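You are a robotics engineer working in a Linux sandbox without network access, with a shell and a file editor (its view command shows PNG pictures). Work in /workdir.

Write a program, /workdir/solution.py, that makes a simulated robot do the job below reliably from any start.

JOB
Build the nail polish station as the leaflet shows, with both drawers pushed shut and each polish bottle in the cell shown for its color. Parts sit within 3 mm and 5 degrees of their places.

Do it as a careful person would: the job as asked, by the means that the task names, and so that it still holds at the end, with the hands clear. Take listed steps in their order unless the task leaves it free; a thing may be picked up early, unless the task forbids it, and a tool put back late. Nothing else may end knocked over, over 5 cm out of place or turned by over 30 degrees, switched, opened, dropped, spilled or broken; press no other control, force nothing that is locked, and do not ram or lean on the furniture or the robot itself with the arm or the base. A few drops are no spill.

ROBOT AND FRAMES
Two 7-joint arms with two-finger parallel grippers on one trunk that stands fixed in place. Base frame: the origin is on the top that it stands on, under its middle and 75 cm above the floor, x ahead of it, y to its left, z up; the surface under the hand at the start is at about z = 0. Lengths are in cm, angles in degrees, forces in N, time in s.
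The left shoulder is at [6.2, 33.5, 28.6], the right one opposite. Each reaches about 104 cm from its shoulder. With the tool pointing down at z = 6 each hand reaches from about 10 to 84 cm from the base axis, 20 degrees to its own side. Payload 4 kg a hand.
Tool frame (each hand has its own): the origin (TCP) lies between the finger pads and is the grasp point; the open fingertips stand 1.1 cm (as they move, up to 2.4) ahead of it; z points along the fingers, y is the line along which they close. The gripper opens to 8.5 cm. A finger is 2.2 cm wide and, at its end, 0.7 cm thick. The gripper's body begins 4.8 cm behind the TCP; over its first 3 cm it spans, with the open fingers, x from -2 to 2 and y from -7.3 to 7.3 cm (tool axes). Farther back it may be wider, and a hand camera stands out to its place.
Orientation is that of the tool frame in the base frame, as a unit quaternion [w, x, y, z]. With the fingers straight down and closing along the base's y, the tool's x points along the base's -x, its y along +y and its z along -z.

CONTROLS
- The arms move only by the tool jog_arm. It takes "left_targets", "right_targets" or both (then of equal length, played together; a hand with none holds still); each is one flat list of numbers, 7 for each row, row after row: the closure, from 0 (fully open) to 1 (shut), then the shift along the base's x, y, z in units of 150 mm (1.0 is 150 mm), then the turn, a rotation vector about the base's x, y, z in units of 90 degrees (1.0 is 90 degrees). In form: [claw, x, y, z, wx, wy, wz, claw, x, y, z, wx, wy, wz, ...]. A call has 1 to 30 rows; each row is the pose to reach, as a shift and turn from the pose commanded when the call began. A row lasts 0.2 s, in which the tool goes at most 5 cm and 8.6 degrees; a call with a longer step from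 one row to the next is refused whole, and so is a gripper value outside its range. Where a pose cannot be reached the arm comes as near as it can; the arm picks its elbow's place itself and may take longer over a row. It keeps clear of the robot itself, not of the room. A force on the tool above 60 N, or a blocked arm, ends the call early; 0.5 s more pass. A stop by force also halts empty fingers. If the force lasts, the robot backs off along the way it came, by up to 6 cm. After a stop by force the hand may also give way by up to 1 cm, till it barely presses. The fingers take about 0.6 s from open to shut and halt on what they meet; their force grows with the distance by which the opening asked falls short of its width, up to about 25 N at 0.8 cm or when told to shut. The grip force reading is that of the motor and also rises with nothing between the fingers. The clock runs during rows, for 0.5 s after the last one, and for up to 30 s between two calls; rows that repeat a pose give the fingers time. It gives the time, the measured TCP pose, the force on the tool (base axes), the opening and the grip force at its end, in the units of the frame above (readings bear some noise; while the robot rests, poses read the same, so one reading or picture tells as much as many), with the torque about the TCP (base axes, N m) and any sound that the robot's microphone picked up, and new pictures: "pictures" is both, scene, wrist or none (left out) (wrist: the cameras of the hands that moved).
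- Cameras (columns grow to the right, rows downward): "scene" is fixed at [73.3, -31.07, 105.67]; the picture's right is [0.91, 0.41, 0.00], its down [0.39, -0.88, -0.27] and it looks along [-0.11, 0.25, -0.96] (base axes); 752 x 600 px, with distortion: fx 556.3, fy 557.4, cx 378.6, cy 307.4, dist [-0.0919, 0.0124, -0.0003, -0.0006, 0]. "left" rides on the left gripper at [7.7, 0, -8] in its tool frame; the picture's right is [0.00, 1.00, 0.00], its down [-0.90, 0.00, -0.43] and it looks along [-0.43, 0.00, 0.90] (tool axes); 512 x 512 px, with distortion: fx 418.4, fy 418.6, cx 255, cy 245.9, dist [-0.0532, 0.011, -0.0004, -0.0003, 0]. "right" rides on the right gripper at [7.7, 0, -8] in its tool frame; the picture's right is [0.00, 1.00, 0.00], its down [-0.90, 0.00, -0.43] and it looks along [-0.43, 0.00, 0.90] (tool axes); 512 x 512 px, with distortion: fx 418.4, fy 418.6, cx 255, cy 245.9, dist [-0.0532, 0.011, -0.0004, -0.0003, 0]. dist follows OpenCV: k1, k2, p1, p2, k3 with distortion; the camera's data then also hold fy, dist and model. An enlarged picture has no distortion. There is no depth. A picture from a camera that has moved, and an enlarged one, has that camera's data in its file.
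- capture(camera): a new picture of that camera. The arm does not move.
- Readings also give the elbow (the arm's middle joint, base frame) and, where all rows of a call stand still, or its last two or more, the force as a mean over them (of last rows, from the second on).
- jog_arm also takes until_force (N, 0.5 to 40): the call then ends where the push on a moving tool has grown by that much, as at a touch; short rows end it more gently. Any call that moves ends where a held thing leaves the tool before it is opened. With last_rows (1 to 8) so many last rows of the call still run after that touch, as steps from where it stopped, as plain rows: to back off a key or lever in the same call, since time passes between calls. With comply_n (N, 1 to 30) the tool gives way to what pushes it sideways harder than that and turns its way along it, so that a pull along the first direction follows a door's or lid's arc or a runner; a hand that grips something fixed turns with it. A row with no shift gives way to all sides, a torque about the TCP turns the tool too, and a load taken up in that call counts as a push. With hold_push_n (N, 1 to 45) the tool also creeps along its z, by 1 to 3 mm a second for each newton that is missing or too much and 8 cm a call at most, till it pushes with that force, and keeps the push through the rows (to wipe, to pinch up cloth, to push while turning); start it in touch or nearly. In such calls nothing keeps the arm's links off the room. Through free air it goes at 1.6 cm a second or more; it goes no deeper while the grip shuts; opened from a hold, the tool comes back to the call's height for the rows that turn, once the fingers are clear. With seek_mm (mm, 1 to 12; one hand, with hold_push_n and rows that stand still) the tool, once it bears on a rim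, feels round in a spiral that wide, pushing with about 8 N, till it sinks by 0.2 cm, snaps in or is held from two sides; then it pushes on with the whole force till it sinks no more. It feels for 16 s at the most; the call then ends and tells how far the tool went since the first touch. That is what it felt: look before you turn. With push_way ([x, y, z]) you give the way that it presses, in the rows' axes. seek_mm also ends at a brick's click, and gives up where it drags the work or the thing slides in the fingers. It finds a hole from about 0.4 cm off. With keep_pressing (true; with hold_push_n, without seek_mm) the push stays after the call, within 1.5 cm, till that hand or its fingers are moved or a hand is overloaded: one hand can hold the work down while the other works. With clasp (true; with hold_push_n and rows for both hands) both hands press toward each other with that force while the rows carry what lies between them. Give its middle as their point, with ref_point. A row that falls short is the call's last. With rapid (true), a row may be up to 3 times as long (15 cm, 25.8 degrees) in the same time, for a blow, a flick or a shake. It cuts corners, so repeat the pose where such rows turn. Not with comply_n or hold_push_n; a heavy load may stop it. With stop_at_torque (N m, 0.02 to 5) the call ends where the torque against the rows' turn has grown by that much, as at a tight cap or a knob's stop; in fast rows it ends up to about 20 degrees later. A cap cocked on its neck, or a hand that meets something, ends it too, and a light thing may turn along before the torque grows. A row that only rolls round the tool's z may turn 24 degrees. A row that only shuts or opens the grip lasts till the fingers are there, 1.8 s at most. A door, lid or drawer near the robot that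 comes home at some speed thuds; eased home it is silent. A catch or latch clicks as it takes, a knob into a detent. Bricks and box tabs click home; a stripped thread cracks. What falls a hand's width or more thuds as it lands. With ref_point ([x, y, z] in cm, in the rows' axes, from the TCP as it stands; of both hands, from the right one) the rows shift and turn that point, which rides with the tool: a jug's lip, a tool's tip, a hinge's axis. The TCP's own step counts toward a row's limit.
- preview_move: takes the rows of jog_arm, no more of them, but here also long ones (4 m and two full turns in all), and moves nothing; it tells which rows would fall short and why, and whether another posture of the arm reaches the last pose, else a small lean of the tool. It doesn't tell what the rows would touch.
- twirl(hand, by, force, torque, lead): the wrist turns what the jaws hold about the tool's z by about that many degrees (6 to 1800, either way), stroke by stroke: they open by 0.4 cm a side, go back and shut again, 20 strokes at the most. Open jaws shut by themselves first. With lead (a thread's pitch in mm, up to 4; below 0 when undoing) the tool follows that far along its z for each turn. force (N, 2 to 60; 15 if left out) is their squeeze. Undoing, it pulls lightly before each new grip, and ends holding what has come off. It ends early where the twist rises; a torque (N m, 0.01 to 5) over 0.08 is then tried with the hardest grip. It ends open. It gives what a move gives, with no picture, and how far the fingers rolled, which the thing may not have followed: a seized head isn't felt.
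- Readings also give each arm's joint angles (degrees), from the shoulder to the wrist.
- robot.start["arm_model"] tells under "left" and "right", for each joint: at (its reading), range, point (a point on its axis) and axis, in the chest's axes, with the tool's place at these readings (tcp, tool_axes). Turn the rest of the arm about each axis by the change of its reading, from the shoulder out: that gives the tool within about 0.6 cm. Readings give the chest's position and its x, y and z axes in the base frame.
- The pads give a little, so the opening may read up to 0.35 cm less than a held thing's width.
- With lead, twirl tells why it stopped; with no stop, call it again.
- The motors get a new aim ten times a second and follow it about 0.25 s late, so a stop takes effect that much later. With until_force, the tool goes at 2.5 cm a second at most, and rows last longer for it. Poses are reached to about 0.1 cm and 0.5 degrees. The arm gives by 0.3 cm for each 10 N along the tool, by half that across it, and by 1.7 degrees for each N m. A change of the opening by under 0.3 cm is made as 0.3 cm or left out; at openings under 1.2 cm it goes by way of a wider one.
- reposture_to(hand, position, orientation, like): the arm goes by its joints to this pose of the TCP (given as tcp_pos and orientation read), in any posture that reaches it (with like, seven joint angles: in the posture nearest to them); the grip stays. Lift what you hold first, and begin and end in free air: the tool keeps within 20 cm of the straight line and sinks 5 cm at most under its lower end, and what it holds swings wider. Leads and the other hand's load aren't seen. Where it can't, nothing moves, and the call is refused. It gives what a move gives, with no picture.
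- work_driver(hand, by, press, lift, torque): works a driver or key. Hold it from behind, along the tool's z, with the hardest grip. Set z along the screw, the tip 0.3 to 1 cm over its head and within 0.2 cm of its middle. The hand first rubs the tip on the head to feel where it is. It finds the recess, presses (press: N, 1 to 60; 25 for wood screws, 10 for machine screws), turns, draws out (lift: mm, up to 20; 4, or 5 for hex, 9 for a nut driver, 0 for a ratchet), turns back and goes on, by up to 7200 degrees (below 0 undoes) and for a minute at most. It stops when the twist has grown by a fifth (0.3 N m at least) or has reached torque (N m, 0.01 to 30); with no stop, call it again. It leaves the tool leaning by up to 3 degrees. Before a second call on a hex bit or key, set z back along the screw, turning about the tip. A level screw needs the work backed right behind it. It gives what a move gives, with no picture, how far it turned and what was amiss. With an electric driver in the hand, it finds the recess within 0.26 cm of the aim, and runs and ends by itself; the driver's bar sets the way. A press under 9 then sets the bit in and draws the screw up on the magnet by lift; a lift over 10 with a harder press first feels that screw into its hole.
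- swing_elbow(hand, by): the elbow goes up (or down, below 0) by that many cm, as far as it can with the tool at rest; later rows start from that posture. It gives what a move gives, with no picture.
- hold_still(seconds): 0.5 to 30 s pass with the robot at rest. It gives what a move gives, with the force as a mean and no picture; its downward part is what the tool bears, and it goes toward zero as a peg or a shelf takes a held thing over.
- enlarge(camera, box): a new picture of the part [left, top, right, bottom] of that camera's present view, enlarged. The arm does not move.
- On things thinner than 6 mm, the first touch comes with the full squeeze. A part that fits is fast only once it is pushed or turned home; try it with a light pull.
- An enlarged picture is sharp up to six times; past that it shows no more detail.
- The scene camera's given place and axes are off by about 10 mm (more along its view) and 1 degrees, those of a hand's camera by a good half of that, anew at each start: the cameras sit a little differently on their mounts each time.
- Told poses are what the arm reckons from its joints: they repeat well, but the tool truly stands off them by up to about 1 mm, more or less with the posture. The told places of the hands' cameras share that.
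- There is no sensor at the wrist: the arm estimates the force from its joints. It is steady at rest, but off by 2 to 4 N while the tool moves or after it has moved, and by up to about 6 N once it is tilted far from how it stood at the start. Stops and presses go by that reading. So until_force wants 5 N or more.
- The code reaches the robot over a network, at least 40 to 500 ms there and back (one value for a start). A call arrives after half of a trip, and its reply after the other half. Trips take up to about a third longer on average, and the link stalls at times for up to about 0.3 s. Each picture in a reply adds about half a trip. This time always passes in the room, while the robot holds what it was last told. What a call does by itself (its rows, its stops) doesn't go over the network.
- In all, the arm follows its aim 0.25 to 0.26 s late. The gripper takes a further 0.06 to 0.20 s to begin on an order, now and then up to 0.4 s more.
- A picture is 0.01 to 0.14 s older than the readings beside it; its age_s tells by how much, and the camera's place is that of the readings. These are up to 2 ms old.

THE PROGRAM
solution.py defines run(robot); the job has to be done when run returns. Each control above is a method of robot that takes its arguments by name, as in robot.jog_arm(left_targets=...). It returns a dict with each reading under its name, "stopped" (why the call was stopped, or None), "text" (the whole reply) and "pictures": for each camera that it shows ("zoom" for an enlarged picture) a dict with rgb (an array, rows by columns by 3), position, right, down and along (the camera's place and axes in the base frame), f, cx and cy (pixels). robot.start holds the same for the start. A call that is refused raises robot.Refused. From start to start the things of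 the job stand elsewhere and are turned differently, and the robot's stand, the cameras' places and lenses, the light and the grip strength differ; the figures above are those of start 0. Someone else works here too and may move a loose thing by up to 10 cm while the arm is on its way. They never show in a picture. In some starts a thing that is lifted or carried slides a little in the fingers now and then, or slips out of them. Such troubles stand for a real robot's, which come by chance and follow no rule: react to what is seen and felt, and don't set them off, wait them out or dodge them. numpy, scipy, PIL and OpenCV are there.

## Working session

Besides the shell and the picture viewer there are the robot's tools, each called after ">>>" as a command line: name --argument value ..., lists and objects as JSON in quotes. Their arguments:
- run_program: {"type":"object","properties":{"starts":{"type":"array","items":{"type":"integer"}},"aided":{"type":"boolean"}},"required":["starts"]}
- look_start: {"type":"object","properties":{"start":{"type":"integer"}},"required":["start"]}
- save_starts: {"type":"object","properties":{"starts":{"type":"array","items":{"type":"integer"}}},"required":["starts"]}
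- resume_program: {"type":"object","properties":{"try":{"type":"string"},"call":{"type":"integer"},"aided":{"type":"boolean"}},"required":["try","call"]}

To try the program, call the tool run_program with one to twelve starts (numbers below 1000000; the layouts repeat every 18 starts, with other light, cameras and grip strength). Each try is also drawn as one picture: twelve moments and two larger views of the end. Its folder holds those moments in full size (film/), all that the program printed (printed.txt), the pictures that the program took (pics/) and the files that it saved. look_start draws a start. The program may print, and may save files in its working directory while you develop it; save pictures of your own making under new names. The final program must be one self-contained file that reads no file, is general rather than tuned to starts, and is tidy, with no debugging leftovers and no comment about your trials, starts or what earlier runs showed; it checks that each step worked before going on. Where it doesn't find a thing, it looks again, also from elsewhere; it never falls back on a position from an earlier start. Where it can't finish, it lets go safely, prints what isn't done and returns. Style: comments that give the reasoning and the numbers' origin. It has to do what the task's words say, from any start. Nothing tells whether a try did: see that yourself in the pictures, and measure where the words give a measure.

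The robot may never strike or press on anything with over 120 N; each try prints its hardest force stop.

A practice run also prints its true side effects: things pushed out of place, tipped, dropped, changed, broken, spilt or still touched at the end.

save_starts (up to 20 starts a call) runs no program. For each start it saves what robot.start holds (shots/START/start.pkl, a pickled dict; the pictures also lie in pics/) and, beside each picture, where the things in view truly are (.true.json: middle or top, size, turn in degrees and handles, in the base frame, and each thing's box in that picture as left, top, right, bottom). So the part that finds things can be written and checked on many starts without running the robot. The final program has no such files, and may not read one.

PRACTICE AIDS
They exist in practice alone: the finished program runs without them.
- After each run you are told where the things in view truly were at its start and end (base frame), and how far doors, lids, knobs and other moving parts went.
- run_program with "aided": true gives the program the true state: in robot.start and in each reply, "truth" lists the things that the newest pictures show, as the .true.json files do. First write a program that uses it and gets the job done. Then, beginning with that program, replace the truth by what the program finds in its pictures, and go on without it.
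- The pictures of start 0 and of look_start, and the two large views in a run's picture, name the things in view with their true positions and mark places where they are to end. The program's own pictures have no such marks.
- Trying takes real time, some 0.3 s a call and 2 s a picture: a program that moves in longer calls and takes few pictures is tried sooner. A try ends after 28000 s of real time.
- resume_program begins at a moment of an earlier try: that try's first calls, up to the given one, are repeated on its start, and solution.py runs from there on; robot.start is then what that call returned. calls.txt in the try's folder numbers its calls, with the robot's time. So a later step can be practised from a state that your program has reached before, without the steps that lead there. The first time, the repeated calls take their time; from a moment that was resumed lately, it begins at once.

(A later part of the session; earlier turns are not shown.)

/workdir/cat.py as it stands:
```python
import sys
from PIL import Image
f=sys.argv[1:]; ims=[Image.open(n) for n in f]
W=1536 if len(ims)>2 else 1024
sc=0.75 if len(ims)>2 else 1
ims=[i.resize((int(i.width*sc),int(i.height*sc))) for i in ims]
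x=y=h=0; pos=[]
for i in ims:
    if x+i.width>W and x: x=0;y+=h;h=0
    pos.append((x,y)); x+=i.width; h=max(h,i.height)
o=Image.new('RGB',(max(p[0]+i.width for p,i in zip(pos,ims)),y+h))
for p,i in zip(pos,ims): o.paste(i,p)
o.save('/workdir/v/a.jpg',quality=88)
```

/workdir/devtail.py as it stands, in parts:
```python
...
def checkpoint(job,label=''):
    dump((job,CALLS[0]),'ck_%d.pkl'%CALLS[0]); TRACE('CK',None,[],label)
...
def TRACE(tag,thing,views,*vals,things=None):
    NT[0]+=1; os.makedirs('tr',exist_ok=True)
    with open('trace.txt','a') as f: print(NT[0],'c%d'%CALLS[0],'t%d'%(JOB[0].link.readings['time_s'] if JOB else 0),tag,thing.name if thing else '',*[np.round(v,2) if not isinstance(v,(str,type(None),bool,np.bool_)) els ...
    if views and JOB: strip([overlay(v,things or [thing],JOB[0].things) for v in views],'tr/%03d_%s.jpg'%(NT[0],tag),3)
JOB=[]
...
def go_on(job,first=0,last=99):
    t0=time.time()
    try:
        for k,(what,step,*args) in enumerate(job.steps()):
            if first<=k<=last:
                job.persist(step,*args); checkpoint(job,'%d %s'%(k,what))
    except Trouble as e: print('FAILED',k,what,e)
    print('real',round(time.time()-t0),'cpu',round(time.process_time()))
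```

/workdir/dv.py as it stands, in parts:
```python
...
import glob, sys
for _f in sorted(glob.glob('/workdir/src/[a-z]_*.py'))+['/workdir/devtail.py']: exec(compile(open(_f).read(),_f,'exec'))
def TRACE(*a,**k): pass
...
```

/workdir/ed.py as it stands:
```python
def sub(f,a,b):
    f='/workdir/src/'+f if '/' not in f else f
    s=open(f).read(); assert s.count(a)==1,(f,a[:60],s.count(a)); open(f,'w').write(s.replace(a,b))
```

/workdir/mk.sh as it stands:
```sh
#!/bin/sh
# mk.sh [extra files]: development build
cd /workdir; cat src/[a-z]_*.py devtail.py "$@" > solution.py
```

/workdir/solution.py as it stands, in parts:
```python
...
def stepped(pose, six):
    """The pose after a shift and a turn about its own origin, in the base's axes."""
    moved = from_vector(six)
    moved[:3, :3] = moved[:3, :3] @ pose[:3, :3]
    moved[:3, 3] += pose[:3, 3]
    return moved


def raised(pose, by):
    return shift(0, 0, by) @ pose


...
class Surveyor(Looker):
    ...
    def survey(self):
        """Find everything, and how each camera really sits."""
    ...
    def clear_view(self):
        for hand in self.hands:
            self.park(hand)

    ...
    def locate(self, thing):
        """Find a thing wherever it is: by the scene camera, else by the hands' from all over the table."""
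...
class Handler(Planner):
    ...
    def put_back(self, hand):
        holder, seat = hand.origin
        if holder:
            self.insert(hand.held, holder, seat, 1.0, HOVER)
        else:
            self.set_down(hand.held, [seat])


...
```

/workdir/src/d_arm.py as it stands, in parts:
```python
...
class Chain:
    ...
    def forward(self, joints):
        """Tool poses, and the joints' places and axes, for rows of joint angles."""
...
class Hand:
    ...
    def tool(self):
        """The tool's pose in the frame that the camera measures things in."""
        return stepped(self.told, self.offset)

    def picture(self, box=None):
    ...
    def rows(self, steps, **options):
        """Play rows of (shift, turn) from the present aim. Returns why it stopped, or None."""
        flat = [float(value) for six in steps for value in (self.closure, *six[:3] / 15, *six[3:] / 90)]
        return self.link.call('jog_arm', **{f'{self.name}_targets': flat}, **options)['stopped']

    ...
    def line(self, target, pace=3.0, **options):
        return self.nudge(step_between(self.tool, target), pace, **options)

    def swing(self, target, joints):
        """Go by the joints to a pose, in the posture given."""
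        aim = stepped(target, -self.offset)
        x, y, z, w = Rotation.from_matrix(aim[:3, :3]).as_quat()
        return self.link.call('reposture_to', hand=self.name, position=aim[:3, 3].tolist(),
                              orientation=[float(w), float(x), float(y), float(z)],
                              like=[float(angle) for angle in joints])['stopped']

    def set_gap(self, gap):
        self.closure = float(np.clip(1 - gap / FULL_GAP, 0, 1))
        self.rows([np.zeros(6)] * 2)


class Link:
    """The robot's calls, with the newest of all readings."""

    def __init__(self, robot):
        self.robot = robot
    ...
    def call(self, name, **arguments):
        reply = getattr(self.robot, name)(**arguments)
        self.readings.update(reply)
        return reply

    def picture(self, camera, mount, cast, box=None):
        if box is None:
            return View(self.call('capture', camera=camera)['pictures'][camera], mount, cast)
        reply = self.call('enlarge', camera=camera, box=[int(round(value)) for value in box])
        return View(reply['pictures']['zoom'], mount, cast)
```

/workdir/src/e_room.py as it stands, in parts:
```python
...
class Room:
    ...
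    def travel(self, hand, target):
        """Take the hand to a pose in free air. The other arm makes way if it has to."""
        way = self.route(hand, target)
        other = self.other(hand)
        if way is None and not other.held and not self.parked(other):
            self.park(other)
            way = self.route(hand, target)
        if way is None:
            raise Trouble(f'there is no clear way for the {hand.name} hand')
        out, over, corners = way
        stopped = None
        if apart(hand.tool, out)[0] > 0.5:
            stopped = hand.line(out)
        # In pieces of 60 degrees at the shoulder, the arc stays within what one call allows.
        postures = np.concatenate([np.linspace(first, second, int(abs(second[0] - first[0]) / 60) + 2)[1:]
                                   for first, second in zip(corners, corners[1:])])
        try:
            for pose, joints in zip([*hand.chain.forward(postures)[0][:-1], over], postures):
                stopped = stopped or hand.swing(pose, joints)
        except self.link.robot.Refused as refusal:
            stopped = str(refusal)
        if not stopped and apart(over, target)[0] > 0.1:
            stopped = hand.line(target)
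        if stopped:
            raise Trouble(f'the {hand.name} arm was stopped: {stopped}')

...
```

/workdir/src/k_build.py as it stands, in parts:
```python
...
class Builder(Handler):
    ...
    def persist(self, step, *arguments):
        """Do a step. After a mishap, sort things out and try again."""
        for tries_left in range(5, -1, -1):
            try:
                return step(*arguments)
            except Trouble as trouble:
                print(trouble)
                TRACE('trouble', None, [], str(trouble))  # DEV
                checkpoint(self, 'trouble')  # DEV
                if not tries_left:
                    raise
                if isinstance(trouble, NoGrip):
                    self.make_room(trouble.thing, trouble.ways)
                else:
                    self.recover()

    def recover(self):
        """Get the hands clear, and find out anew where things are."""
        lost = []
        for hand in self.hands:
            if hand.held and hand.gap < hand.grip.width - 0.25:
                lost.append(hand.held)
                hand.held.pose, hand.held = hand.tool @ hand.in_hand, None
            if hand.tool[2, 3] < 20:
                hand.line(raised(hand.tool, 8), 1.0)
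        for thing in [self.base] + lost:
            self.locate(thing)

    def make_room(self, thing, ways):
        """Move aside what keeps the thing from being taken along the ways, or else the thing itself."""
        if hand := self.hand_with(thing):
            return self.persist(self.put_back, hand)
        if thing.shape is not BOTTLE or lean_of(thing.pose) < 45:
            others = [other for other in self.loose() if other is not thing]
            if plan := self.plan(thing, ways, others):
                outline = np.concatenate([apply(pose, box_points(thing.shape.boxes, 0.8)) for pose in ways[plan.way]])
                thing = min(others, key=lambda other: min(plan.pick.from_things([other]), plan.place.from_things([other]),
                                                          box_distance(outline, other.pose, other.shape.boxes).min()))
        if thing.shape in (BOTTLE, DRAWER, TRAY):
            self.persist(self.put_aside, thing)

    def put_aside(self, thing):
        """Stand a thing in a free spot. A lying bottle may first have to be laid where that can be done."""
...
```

```bash
cd /workdir
cat > e1.py <<'E'
from ed import sub
sub('d_arm.py','''        """Go by the joints to a pose, in the posture given."""
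        aim = stepped(target, -self.offset)
        x, y, z, w = Rotation.from_matrix(aim[:3, :3]).as_quat()
        return self.link.call('reposture_to', hand=self.name, position=aim[:3, 3].tolist(),
                              orientation=[float(w), float(x), float(y), float(z)],
                              like=[float(angle) for angle in joints])['stopped']
''','''        """Go by the joints to a pose, in the posture given."""
        aim = stepped(target, -self.offset)
        x, y, z, w = Rotation.from_matrix(aim[:3, :3]).as_quat()
        try:
            return self.link.call('reposture_to', hand=self.name, position=aim[:3, 3].tolist(),
                                  orientation=[float(w), float(x), float(y), float(z)],
                                  like=[float(angle) for angle in joints])['stopped']
        except self.link.robot.Refused:
            # The arc has been checked for room, so it can be gone in straight pieces, feeling the way.
            TRACE('refused', None, [], self.joints, joints)  # DEV
            arc = np.linspace(self.joints, joints, int(np.abs(joints - self.joints).max() / 15) + 2)
            for pose in [*self.chain.forward(arc)[0][1:-1], target]:
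                if stopped := self.line(pose, until_force=20):
                    return stopped
            return None
''')
sub('e_room.py','''        try:
            for pose, joints in zip([*hand.chain.forward(postures)[0][:-1], over], postures):
                stopped = stopped or hand.swing(pose, joints)
        except self.link.robot.Refused as refusal:
            stopped = str(refusal)
''','''        for pose, joints in zip([*hand.chain.forward(postures)[0][:-1], over], postures):
            stopped = stopped or hand.swing(pose, joints)
''')
sub('k_build.py','''        for tries_left in range(5, -1, -1):
            try:
                return step(*arguments)
            except Trouble as trouble:
                print(trouble)
                TRACE('trouble', None, [], str(trouble))  # DEV
                checkpoint(self, 'trouble')  # DEV
                if not tries_left:
                    raise
                if isinstance(trouble, NoGrip):
                    self.make_room(trouble.thing, trouble.ways)
                else:
                    self.recover()
''','''        mishap = None
        for _ in range(6):
            try:
                if isinstance(mishap, NoGrip):
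                    self.make_room(mishap.thing, mishap.ways)
                elif mishap:
                    self.recover()
                return step(*arguments)
            except Trouble as trouble:
                print(trouble)
                TRACE('trouble', None, [self.picture()], str(trouble), things=[self.base])  # DEV
                checkpoint(self, 'trouble')  # DEV
                mishap = trouble
        raise mishap
''')
sub('k_build.py','''            return self.persist(self.put_back, hand)''','''            return self.put_back(hand)''')
sub('k_build.py','''            self.persist(self.put_aside, thing)''','''            self.put_aside(thing)''')
sub('k_build.py','''        lost = []
        for hand in self.hands:
            if hand.held and hand.gap < hand.grip.width - 0.25:
                lost.append(hand.held)
                hand.held.pose, hand.held = hand.tool @ hand.in_hand, None
            if hand.tool[2, 3] < 20:
                hand.line(raised(hand.tool, 8), 1.0)
        for thing in [self.base] + lost:
            self.locate(thing)
''','''        lost = []
        for hand in self.hands:
            if hand.held:
                hand.set_gap(0)
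                if hand.gap < hand.grip.width - 0.25:
                    lost.append(hand.held)
                    hand.held.pose, hand.held = hand.tool @ hand.in_hand, None
            if hand.tool[2, 3] < 20:
                hand.line(raised(hand.tool, 8), 1.0)
        for thing in [self.base] + lost:
            self.locate(thing)
''')
E
python3 e1.py
cat > full.py <<'E'
def run(robot):
    job=Builder(robot); JOB.append(job)
    try: job.survey()
    except Trouble as e: print('SURVEY',e); return
    checkpoint(job,'survey'); go_on(job)
E
python3 - <<'E'
s=open('/workdir/devtail.py').read()
s=s.replace("    except Trouble as e: print('FAILED',k,what,e)\n","    except Trouble as e: print('FAILED',k,what)\n    else: job.clear_view(); print('DONE')\n")
open('/workdir/devtail.py','w').write(s)
E
./mk.sh full.py; python3 -c "import ast;ast.parse(open('/workdir/solution.py').read())"
```

```text
(no output)
```

>>> run_program --starts '[0,1,2,3,6,7]'

```text
start 0: the program ran to its end; ended at 1161 s after 791 calls; force stops 0; side effects: none; picture: runs/024_start0/film.png
truly, at the start (base frame, cm): station base middle [51.5, -2.4, 0.9], turned -82.0 degrees; short panel middle [51.8, -43.0, 3.1], turned 90.0 degrees; short panel middle [51.8, -35.0, 3.1], turned 90.0 degrees; short panel middle [51.8, -27.0, 3.1], turned 90.0 degrees; long panel middle [43.5, -33.0, 3.1], turned 90.0 degrees; bamboo tray middle [38.2, 23.0, 2.8], turned 90.0 degrees; small drawer middle [51.7, 17.0, 2.7], turned 90.0 degrees; small drawer middle [53.0, 36.7, 2.6], turned 6.0 degrees; long divider middle [39.5, -33.0, 1.9], turned 90.0 degrees; short divider middle [51.8, -39.0, 1.9], turned 90.0 degrees; short divider middle [51.8, -31.0, 1.9], turned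 90.0 degrees; short divider middle [51.8, -23.0, 1.9], turned 90.0 degrees; polish bottle middle [61.1, -27.3, 4.8], turned -125.0 degrees; polish bottle middle [61.5, 32.0, 4.4], turned 90.0 degrees; polish bottle middle [61.5, 20.0, 4.4], turned 90.0 degrees; polish bottle middle [52.8, -49.7, 3.6], turned -80.0 degrees
truly, at the end (base frame, cm): station base middle [51.5, -2.4, 0.9], turned -82.0 degrees; short panel middle [52.9, -11.1, 3.5], turned 98.0 degrees; short panel middle [50.3, 6.4, 3.5], turned 98.0 degrees; short panel middle [51.6, -2.4, 3.5], turned 98.0 degrees; bamboo tray middle [52.2, -2.3, 7.8], turned -82.0 degrees; small drawer middle [50.2, 1.9, 3.7], turned -82.0 degrees; small drawer middle [51.5, -6.9, 3.7], turned -82.0 degrees; long divider middle [51.3, -2.4, 8.3], turned 99.0 degrees; short divider middle [51.9, -6.6, 8.3], turned 99.0 degrees; short divider middle [51.3, -2.4, 8.3], turned 99.0 degrees; short divider middle [50.6, 1.8, 8.3], turned 99.0 degrees; polish bottle middle [48.3, 3.6, 10.4], turned -116.0 degrees; polish bottle middle [48.9, -0.7, 10.4], turned 68.0 degrees; polish bottle middle [49.5, -4.8, 10.4], turned 83.0 degrees; polish bottle middle [50.1, -9.1, 10.4], turned -27.0 degrees; polish bottle middle [52.4, 4.1, 10.4], turned 82.0 degrees
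no grip on the blue bottle suits both where it is and where it goes
DONE
real 1569 cpu 145

start 1: the program ran to its end; ended at 806 s after 536 calls; force stops 0; side effects: none; picture: runs/024_start1/film.png
truly, at the start (base frame, cm): station base middle [48.9, -4.7, 0.9], turned 70.0 degrees; short panel middle [81.2, -29.1, 3.1], turned 135.0 degrees; short panel middle [75.5, -23.5, 3.1], turned 135.0 degrees; short panel middle [69.9, -17.8, 3.1], turned 135.0 degrees; long panel middle [68.2, -27.9, 3.1], turned 135.0 degrees; bamboo tray middle [24.7, 8.1, 2.8], turned 137.0 degrees; small drawer middle [38.4, 13.9, 2.7], turned 137.0 degrees; small drawer middle [29.6, 22.1, 2.7], turned 137.0 degrees; long divider middle [65.4, -30.8, 1.9], turned 135.0 degrees; short divider middle [78.3, -26.3, 1.9], turned 135.0 degrees; short divider middle [72.7, -20.6, 1.9], turned 135.0 degrees; short divider middle [67.0, -15.0, 1.9], turned 135.0 degrees; polish bottle middle [78.6, -13.3, 4.8], turned 135.0 degrees; polish bottle middle [36.4, 32.6, 4.4], turned -125.0 degrees; polish bottle middle [46.2, 20.0, 4.4], turned -32.0 degrees; polish bottle middle [81.4, -35.0, 3.6], turned 139.0 degrees
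truly, at the end (base frame, cm): station base middle [47.7, -4.3, 0.9], turned 70.0 degrees; bamboo tray middle [47.0, -4.0, 7.8], turned 70.0 degrees; small drawer middle [46.6, -8.6, 3.7], turned 70.0 degrees; small drawer middle [49.6, -0.3, 3.7], turned 70.0 degrees; long divider middle [47.9, -4.3, 8.3], turned 70.0 degrees; short divider middle [49.3, -0.4, 8.3], turned -110.0 degrees; short divider middle [47.9, -4.4, 8.3], turned 70.0 degrees; short divider middle [46.4, -8.3, 8.3], turned 70.0 degrees; polish bottle middle [78.6, -13.3, 4.8], turned 135.0 degrees; polish bottle middle [36.4, 32.6, 4.4], turned -125.0 degrees; polish bottle middle [46.2, 20.0, 4.4], turned -32.0 degrees; polish bottle middle [81.4, -35.0, 3.6], turned 139.0 degrees; polish bottle middle [35.1, 21.3, 2.5], turned -149.0 degrees; polish bottle middle [73.3, -5.3, 4.8], turned -116.0 degrees; polish bottle middle [56.3, 14.7, 1.7], turned 47.0 degrees; polish bottle middle [82.8, -17.5, 4.8], turned 135.0 degrees
no grip on the teal bottle suits both where it is and where it goes
no grip on the teal bottle suits both where it is and where it goes
no grip on the teal bottle suits both where it is and where it goes
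no grip on the teal bottle suits both where it is and where it goes
no grip on the teal bottle suits both where it is and where it goes
no grip on the teal bottle suits both where it is and where it goes
FAILED 12 the teal bottle
real 1001 cpu 106

start 2: the program ran to its end; ended at 596 s after 418 calls; force stops 0; side effects: cross divider is still touched; picture: runs/024_start2/film.png
truly, at the start (base frame, cm): station base middle [54.3, -3.4, 0.9], turned -165.0 degrees; short panel middle [81.2, -29.1, 3.1], turned 135.0 degrees; short panel middle [75.5, -23.5, 3.1], turned 135.0 degrees; short panel middle [69.9, -17.8, 3.1], turned 135.0 degrees; long panel middle [68.2, -27.9, 3.1], turned 135.0 degrees; bamboo tray middle [18.2, 11.5, 2.8], turned -29.0 degrees; small drawer middle [38.7, 13.2, 2.7], turned 135.0 degrees; small drawer middle [30.2, 21.7, 2.7], turned 135.0 degrees; long divider middle [65.4, -30.8, 1.9], turned 135.0 degrees; short divider middle [78.3, -26.3, 1.9], turned 135.0 degrees; short divider middle [72.7, -20.6, 1.9], turned 135.0 degrees; short divider middle [67.0, -15.0, 1.9], turned 135.0 degrees; polish bottle middle [78.6, -13.3, 4.8], turned 135.0 degrees; polish bottle middle [20.6, 31.2, 1.7], turned 44.0 degrees; polish bottle middle [47.4, 22.5, 4.4], turned 113.0 degrees; polish bottle middle [86.8, -30.1, 3.6], turned 148.0 degrees
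truly, at the end (base frame, cm): station base middle [53.9, -3.5, 0.9], turned -166.0 degrees; short panel middle [45.3, -5.8, 3.5], turned -166.0 degrees; short panel middle [62.4, -1.5, 3.5], turned -165.0 degrees; bamboo tray middle [53.9, -4.4, 8.0], turned -165.0 degrees; small drawer middle [49.4, -4.0, 3.7], turned -165.0 degrees; small drawer middle [58.0, -1.8, 3.7], turned -165.0 degrees; long divider middle [53.7, -3.4, 10.1], turned -165.0 degrees; short divider middle [78.4, -26.3, 1.9], turned 135.0 degrees; short divider middle [72.7, -20.7, 1.9], turned 135.0 degrees; short divider middle [57.9, -2.3, 20.3], turned -166.0 degrees; polish bottle middle [78.6, -13.3, 4.8], turned 135.0 degrees; polish bottle middle [20.6, 31.2, 1.7], turned 44.0 degrees; polish bottle middle [47.4, 22.5, 4.4], turned 113.0 degrees; polish bottle middle [86.8, -30.1, 3.6], turned 148.0 degrees; polish bottle middle [39.0, 28.1, 4.4], turned -89.0 degrees; polish bottle middle [74.4, -9.1, 4.8], turned 135.0 degrees
the tray is not where it should show in the pictures
there is no clear way for the left hand
there is no clear way for the left hand
there is no clear way for the left hand
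there is no clear way for the left hand
there is no clear way for the left hand
FAILED 9 a short divider
real 816 cpu 71

start 3: the program ran to its end; ended at 895 s after 543 calls; force stops 0; side effects: long divider is still touched; picture: runs/024_start3/film.png
truly, at the start (base frame, cm): station base middle [56.3, 2.7, 0.9], turned -71.0 degrees; short panel middle [81.2, -29.1, 3.1], turned 135.0 degrees; short panel middle [75.5, -23.5, 3.1], turned 135.0 degrees; short panel middle [69.9, -17.8, 3.1], turned 135.0 degrees; long panel middle [68.2, -27.9, 3.1], turned 135.0 degrees; bamboo tray middle [19.0, 6.2, 2.8], turned -138.0 degrees; small drawer middle [38.7, 13.2, 2.7], turned 135.0 degrees; small drawer middle [30.2, 21.7, 2.7], turned 135.0 degrees; long divider middle [65.4, -30.8, 1.9], turned 135.0 degrees; short divider middle [78.3, -26.3, 1.9], turned 135.0 degrees; short divider middle [72.7, -20.6, 1.9], turned 135.0 degrees; short divider middle [67.0, -15.0, 1.9], turned 135.0 degrees; polish bottle middle [79.8, -12.7, 4.8], turned -165.0 degrees; polish bottle middle [22.7, 33.2, 1.7], turned -143.0 degrees; polish bottle middle [43.5, 22.3, 4.4], turned 135.0 degrees; polish bottle middle [91.5, -25.2, 3.6], turned -129.0 degrees
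truly, at the end (base frame, cm): station base middle [61.0, 4.9, 0.9], turned -97.0 degrees; short panel middle [60.0, -3.7, 3.5], turned 83.0 degrees; long panel middle [66.5, 4.2, 3.5], turned 83.0 degrees; bamboo tray middle [60.8, 5.2, 8.0], turned -97.0 degrees; small drawer middle [52.8, 11.3, 3.6], turned -59.0 degrees; long divider middle [65.3, -30.7, 17.8], turned 135.0 degrees; short divider middle [78.3, -26.3, 1.9], turned 135.0 degrees; short divider middle [72.7, -20.6, 1.9], turned 135.0 degrees; short divider middle [67.0, -15.0, 1.9], turned 135.0 degrees; polish bottle middle [79.8, -12.7, 4.8], turned -165.0 degrees; polish bottle middle [22.7, 33.2, 1.7], turned -143.0 degrees; polish bottle middle [43.5, 22.3, 4.4], turned 135.0 degrees; polish bottle middle [91.5, -25.2, 3.6], turned -129.0 degrees; polish bottle middle [33.8, 32.8, 4.4], turned 155.0 degrees; polish bottle middle [73.4, -5.4, 4.8], turned 37.0 degrees; polish bottle middle [47.7, 18.0, 4.4], turned 135.0 degrees
the tray does not go in
the drawer does not go in
the drawer is not shut yet
the drawer is not shut yet
there is no clear way for the right hand
there is no clear way for the right hand
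there is no clear way for the right hand
there is no clear way for the right hand
there is no clear way for the right hand
there is no clear way for the right hand
FAILED 8 the long divider
real 1181 cpu 106

start 6: the program ran to its end; ended at 1010 s after 575 calls; force stops 0; side effects: none; picture: runs/024_start6/film.png
truly, at the start (base frame, cm): station base middle [46.6, -1.2, 0.9], turned 35.0 degrees; short panel middle [74.1, -22.1, 3.1], turned 135.0 degrees; short panel middle [68.4, -16.4, 3.1], turned 135.0 degrees; short panel middle [62.8, -10.7, 3.1], turned 135.0 degrees; long panel middle [61.2, -20.9, 3.1], turned 135.0 degrees; bamboo tray middle [17.8, 15.0, 2.8], turned 135.0 degrees; small drawer middle [31.6, 20.3, 2.7], turned 135.0 degrees; small drawer middle [25.0, 30.5, 2.7], turned 126.0 degrees; long divider middle [58.3, -23.7, 1.9], turned 135.0 degrees; short divider middle [71.3, -19.2, 1.9], turned 135.0 degrees; short divider middle [65.6, -13.6, 1.9], turned 135.0 degrees; short divider middle [60.0, -7.9, 1.9], turned 135.0 degrees; polish bottle middle [71.6, -6.2, 4.8], turned 135.0 degrees; polish bottle middle [15.2, 32.7, 3.6], turned -27.0 degrees; polish bottle middle [39.7, 29.3, 4.4], turned 91.0 degrees; polish bottle middle [87.8, -21.4, 1.7], turned 43.0 degrees
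truly, at the end (base frame, cm): station base middle [40.4, 2.7, 0.9], turned 35.0 degrees; short panel middle [47.5, 7.9, 3.5], turned -145.0 degrees; long panel middle [37.2, 7.2, 3.5], turned 35.0 degrees; bamboo tray middle [40.1, 3.2, 7.8], turned 35.0 degrees; small drawer middle [37.0, -0.3, 3.7], turned 36.0 degrees; small drawer middle [44.2, 4.8, 3.7], turned 35.0 degrees; long divider middle [40.5, 3.8, 8.6], turned 36.0 degrees; short divider middle [71.3, -19.2, 1.9], turned 135.0 degrees; short divider middle [65.7, -13.6, 1.9], turned 135.0 degrees; short divider middle [60.0, -7.9, 1.9], turned 135.0 degrees; polish bottle middle [71.6, -6.2, 4.8], turned 135.0 degrees; polish bottle middle [15.2, 32.7, 3.6], turned -27.0 degrees; polish bottle middle [39.7, 29.3, 4.4], turned 91.0 degrees; polish bottle middle [87.8, -21.4, 1.7], turned 43.0 degrees; polish bottle middle [28.1, 41.0, 4.4], turned 113.0 degrees; polish bottle middle [67.4, -2.0, 4.8], turned 135.0 degrees
the base met something as it was dragged
the base met something as it was dragged
the long divider does not go in
the long divider is not where it should show in the pictures
the long divider is never where it was last seen
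no grip on the long divider suits both where it is and where it goes
no grip on the long divider suits both where it is and where it goes
no grip on the long divider suits both where it is and where it goes
FAILED 8 the long divider
real 1267 cpu 101

start 7: the program ran to its end; ended at 335 s after 217 calls; force stops 0; side effects: none; picture: runs/024_start7/film.png
truly, at the start (base frame, cm): station base middle [57.8, -0.5, 0.9], turned -152.0 degrees; short panel middle [81.2, -29.1, 3.1], turned 135.0 degrees; short panel middle [75.5, -23.5, 3.1], turned 135.0 degrees; short panel middle [69.9, -17.8, 3.1], turned 135.0 degrees; long panel middle [68.2, -27.9, 3.1], turned 135.0 degrees; bamboo tray middle [24.9, 7.9, 2.8], turned 135.0 degrees; small drawer middle [38.7, 13.2, 2.7], turned 135.0 degrees; small drawer middle [26.5, 25.6, 2.7], turned 132.0 degrees; long divider middle [65.4, -30.8, 1.9], turned 135.0 degrees; short divider middle [78.3, -26.3, 1.9], turned 135.0 degrees; short divider middle [72.7, -20.6, 1.9], turned 135.0 degrees; short divider middle [67.0, -15.0, 1.9], turned 135.0 degrees; polish bottle middle [78.6, -13.3, 4.8], turned 135.0 degrees; polish bottle middle [27.8, 37.8, 1.7], turned 51.0 degrees; polish bottle middle [43.5, 22.3, 4.4], turned 135.0 degrees; polish bottle middle [88.8, -28.6, 3.6], turned -168.0 degrees
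truly, at the end (base frame, cm): station base middle [58.3, -1.6, 0.9], turned -152.0 degrees; short panel middle [50.6, -5.8, 3.5], turned -152.0 degrees; short panel middle [66.1, 2.4, 3.5], turned -152.0 degrees; short panel middle [58.4, -1.8, 3.5], turned -152.0 degrees; long panel middle [60.9, -6.5, 3.5], turned 28.0 degrees; bamboo tray middle [25.2, 8.1, 2.8], turned 135.0 degrees; small drawer middle [38.7, 13.2, 2.7], turned 135.0 degrees; small drawer middle [26.5, 25.6, 2.7], turned 132.0 degrees; long divider middle [65.4, -30.8, 1.9], turned 135.0 degrees; short divider middle [78.3, -26.3, 1.9], turned 135.0 degrees; short divider middle [72.7, -20.6, 1.9], turned 135.0 degrees; short divider middle [67.0, -15.0, 1.9], turned 135.0 degrees; polish bottle middle [78.6, -13.3, 4.8], turned 135.0 degrees; polish bottle middle [27.8, 37.8, 1.7], turned 51.0 degrees; polish bottle middle [43.5, 22.3, 4.4], turned 135.0 degrees; polish bottle middle [88.8, -28.6, 3.6], turned -168.0 degrees
the right arm was stopped: stopped in row 10 (right hand): the held thing left the tool; the commanded pose is now the measured one
there is no clear way for the right hand
there is no clear way for the right hand
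there is no clear way for the right hand
there is no clear way for the right hand
there is no clear way for the right hand
FAILED 5 the tray
real 339 cpu 50
```

View /workdir/runs/024_start0/film.png

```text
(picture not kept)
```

```bash
cd /workdir && tail -32 runs/024_start0/trace.txt | grep -v confirm | cut -c1-200; grep -c refused runs/024*/trace.txt; for s in 0 1 2 3 6 7; do echo; echo $s; grep -E " (home|enter) " runs/024_start$s/trace.txt | awk '{printf "%s ", $5 substr($6,1,3)}' ; done
```

```text
604 c746 t1091 aim green bottle 5 [0.06 -0.1]
605 c747 t1095 lower green bottle [-0.06 -0.1 -3.42 -0.15 0.25 -0.26] 0.11 [-0.9 -0.5 0.1] stopped in row 13 (right hand): the force on the tool change
606 c749 t1095 measure green bottle [0.02 -0.02 -0.08 -0.44 -0.47 0.02] [-0 0.02 0.02 0.06 0.03 -0.05]
609 c749 t1095 home green bottle 0.13 0.05 [0.1 -0.08 0.05 -0.34 0.01 -0.16]
610 c753 t1099 verify green bottle 0.14 -0.05 [0.09 -0.1 -0.05 0.21 -0.03 0.03]
613 c753 t1099 CK  19 the green bottle
614 c753 t1099 plan mirror right [0 -0 10.81 -180 0 0] 1 0.82
615 c763 t1119 settle rack 0.96 252
616 c763 t1119 approach mirror 0.12 0.05
617 c766 t1125 grip mirror 0.48 0.5
618 c771 t1132 measure mirror [-0.07 -0.01 0.02 -0.17 0.12 -0.1] [-0.03 0.05 0.14 -0.31 0.07 -0.52]
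621 c772 t1134 CK  over mirror
622 c775 t1136 measure mirror [-0.02 -0.01 0.06 -0.19 0.1 -0.07] [-0.02 -0.04 -0.01 -0.13 0.08 -0.21]
625 c779 t1142 aim mirror 4 [0.04 -0.04]
626 c780 t1144 lower mirror [-0.02 -0.02 -2.74 0.22 -0.08 0.1] -0.02 [-1 0 5.1] None
627 c782 t1144 measure mirror [0 -0.01 0.08 -0.2 0.21 -0.12] [-0 -0.01 -0 -0.03 0.03 -0.04]
630 c782 t1144 home mirror 0.08 0.04 [0.03 -0.07 0.03 -0.46 -0.09 -0.1]
631 c786 t1150 verify mirror 0.08 0.06 [0.04 -0.07 0.03 -0.54 -0.2 -0.06]
634 c786 t1150 CK  20 the mirror
runs/024_start0/trace.txt:1
runs/024_start1/trace.txt:0
runs/024_start2/trace.txt:0
runs/024_start3/trace.txt:0
runs/024_start6/trace.txt:0
runs/024_start7/trace.txt:0

0
shortpan shortpan shortpan shortpan shortpan longpan longpan tray0.2 drawer[0. drawer[0. longdiv longdiv shortdiv shortdiv shortdiv shortdiv shortdiv shortdiv shortdiv shortdiv tealbot bluebot purplebot pinkbot redbot orangebot yellowbot greenbot mirror0.0 
1
shortpan shortpan shortpan shortpan longpan tray0.1 tray0.5 tray0.3 drawer[0. drawer[-0 longdiv shortdiv shortdiv shortdiv 
2
shortpan shortpan shortpan shortpan shortpan longpan tray0.1 drawer[0. drawer[-0 drawer[0. longdiv shortdiv shortdiv shortdiv 
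3
shortpan shortpan shortpan shortpan longpan longpan tray0.7 tray0.3 tray0.0 tray0.1 tray0.2 tray0.1 tray0.0 drawer[-0 drawer[0. drawer[-0 drawer[-0 drawer[0 drawer[0. drawer[-0 drawer[0. drawer[0. drawer[0. drawer[-0 
6
shortpan shortpan shortpan shortpan shortpan shortpan shortpan longpan longpan tray0.2 drawer[-0 drawer[0. drawer[-0 longdiv longdiv longdiv longdiv longdiv longdiv longdiv 
7
shortpan shortpan shortpan shortpan shortpan longpan 
```

```bash
cd /workdir && grep -n -B22 -m1 trouble runs/024_start2/trace.txt | cut -d- -f2- | cut -c1-190; grep -E "tray|long div" runs/024_start2/trace.txt | grep -E "plan|lower|home|verify|seek"| cut -c1-190; ls runs/024_start2/tr | tail -12
```

```text
270 c379 t536 confirm short divider [1 1] [101 74]
271 c379 t536 confirm tray [0.77 0.92] [473 691]
272 c384 t541 aim short divider 5 [0.02 -0.14]
273 c385 t543 lower short divider [-0.01 0.01 -3.15 -0.14 -0.13 0.18] 2.73 [0 -3 3.5] stopped in row 5 (right hand): the force on the tool changed
274 c386 t550 seek short divider 1.94 stopped in row 2 (right hand): it sank and bears again, or is held from two sides; the com
275 c388 t550 measure short divider [-0.76 0.03 -0.73 -0.02 24.34 0.26] [0.03 -0.03 0.06 0 -0.1 -0.02]
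276 c388 t550 confirm short divider [0.67 0.5] [85 42]
277 c388 t550 confirm tray [0.67 0.87] [388 650]
278 c388 t550 home short divider 0.66 3.37 [-0.19 0.02 2.79 -1.24 -7.72 1.01]
279 c392 t554 measure short divider [-0.6 0.03 -0.44 -0.1 32.11 0.24] [0.03 -0.03 0.02 0.06 -0.08 0.04]
280 c392 t554 confirm short divider [0.71 0.94] [91 33]
281 c392 t554 confirm tray [0.6 0.77] [465 647]
282 c398 t561 aim short divider 5 [0.13 0.04]
283 c399 t563 lower short divider [0.1 -0.09 -3.3 0.2 0.15 -0.06] 2.91 [-1.2 -3.7 4.1] stopped in row 5 (right hand): the force on the tool changed
284 c400 t580 seek short divider 2.87 None
285 c402 t580 measure short divider [-0.64 0.03 -0.48 -0.09 37.52 0.25] [0.11 -0.01 -0.08 -0.08 -0.08 -0.03]
286 c402 t580 confirm short divider [0.95 1] [85 30]
287 c402 t580 confirm tray [0.6 0.94] [386 617]
288 c402 t580 home short divider 0.42 3.39 [0.04 0.16 2.98 -1.05 -5.43 2.09]
289 c406 t584 measure short divider [-0.71 0.01 -0.41 -0.09 37.81 0.36] [0 0 0 0 -0 0]
290 c406 t584 confirm short divider [0.97 0] [89 0]
291 c406 t584 confirm tray [0.44 0] [431 42]
292:292 c407 t584 trouble  the tray is not where it should show in the pictures
148 c186 t286 plan tray right [-0 4.42 4.01 0 180 0] 0 0.4
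162 c213 t325 lower tray [-0.05 0.04 -0.77 -0.32 -0.06 0.2] 0.01 [-1.3 -2.1 5.2] None
166 c215 t325 home tray 0.11 0.02 [-0.04 -0.03 -0 -0.05 -0.07 0.32]
167 c219 t330 verify tray 0.09 -0.0 [-0.02 -0 -0.01 -0.01 -0.02 0.38]
231 c312 t445 plan long divider left [7.02 0 3.65 -0 -144 -0] 0 7.98
243 c342 t495 lower long divider [-0.04 0.02 -3.3 0 -0.03 -0.21] -0.1 [-0.7 0.5 4.9] None
247 c344 t495 home long divider 1.22 -0.34 [1.1 0.17 -1.36 0.68 -6.82 -0.95]
248 c348 t498 verify long divider 0.14 0.1 [-0.12 0.06 0.04 0.9 0.4 0.04]
265_measure.jpg
269_measure.jpg
275_measure.jpg
279_measure.jpg
285_measure.jpg
289_measure.jpg
292_trouble.jpg
294_trouble.jpg
296_trouble.jpg
298_trouble.jpg
300_trouble.jpg
302_trouble.jpg
```

```bash
cd /workdir && sed -n 231,262p runs/024_start2/trace.txt | grep -v confirm | cut -c1-190; python3 cat.py runs/024_start2/tr/{240,244,248,265,275}_*.jpg 2>&1 | tail -1; ls runs/024_start2/tr | sed -n '/^23/p;/^24/p'
```

```text
231 c312 t445 plan long divider left [7.02 0 3.65 -0 -144 -0] 0 7.98
232 c322 t467 settle rack 0.96 455
233 c322 t467 approach long divider 0.23 1.55
234 c325 t473 grip long divider 0.4 0.4
235 c331 t482 measure long divider [-0.29 -0.08 0.02 0.09 -4.83 -0.39] [0.33 -0.15 -0.27 0.04 -0.1 -1.32]
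238 c332 t484 CK  over long divider
239 c335 t486 measure long divider [-0.49 0.04 0.17 0.67 -1.09 0.17] [0.34 -0.15 -0.26 0.03 -0.1 -1.09]
242 c341 t492 aim long divider 5 [0.13 -0.11]
243 c342 t495 lower long divider [-0.04 0.02 -3.3 0 -0.03 -0.21] -0.1 [-0.7 0.5 4.9] None
244 c344 t495 measure long divider [-1.34 -0.02 0.1 -0.19 -8.39 0.22] [0.2 -0.16 -0.24 0.04 -0.01 -1.18]
247 c344 t495 home long divider 1.22 -0.34 [1.1 0.17 -1.36 0.68 -6.82 -0.95]
248 c348 t498 verify long divider 0.14 0.1 [-0.12 0.06 0.04 0.9 0.4 0.04]
251 c348 t498 CK  8 the long divider
252 c348 t498 plan short divider right [-2.1 -0 3.72 -180 0 0] 1 1.46
253 c353 t510 settle rack 1.0 242
254 c353 t510 approach short divider 0.19 1.55
255 c356 t515 grip short divider 0.4 0.4
256 c362 t522 measure short divider [0.01 0.02 -0.02 -0.15 -0.11 0.01] [0.12 0.34 0.16 0.33 -0.15 1.08]
259 c363 t524 CK  over short divider
260 c366 t525 measure short divider [-0.06 0.03 -0.01 -0.01 0.31 0.23] [0.01 0.05 0.02 0.11 -0.12 0.33]
FileNotFoundError: [Errno 2] No such file or directory: 'runs/024_start2/tr/240_*.jpg'
232_settle.jpg
235_measure.jpg
239_measure.jpg
244_measure.jpg
248_verify.jpg
```

```bash
cd /workdir && python3 cat.py runs/024_start2/tr/{239,244,248,275}_*.jpg; sed -n 263,269p runs/024_start2/trace.txt | cut -c1-190
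```

```text
263 c372 t531 aim short divider 5 [0.06 -0.1]
264 c373 t532 lower short divider [0 -0.03 -3.15 0.14 -0.45 -0.27] 2.88 [-0.7 -3.2 2.2] stopped in row 4 (right hand): the force on the tool changed
265 c375 t532 measure short divider [-0.28 0.01 -0.69 -0.05 11.65 0.33] [0 -0.02 -0.04 0.02 -0.07 0.06]
266 c375 t532 confirm short divider [0.96 0.66] [100 92]
267 c375 t532 confirm tray [0.76 0.85] [449 667]
268 c375 t532 home short divider 0.55 4.91 [0.13 -0.01 4.06 -0.12 -11.63 -0.18]
269 c379 t536 measure short divider [-0.28 0.02 -0.28 0.01 17.18 0.34] [0.08 0.01 0.03 -0.01 -0.04 0.02]
```

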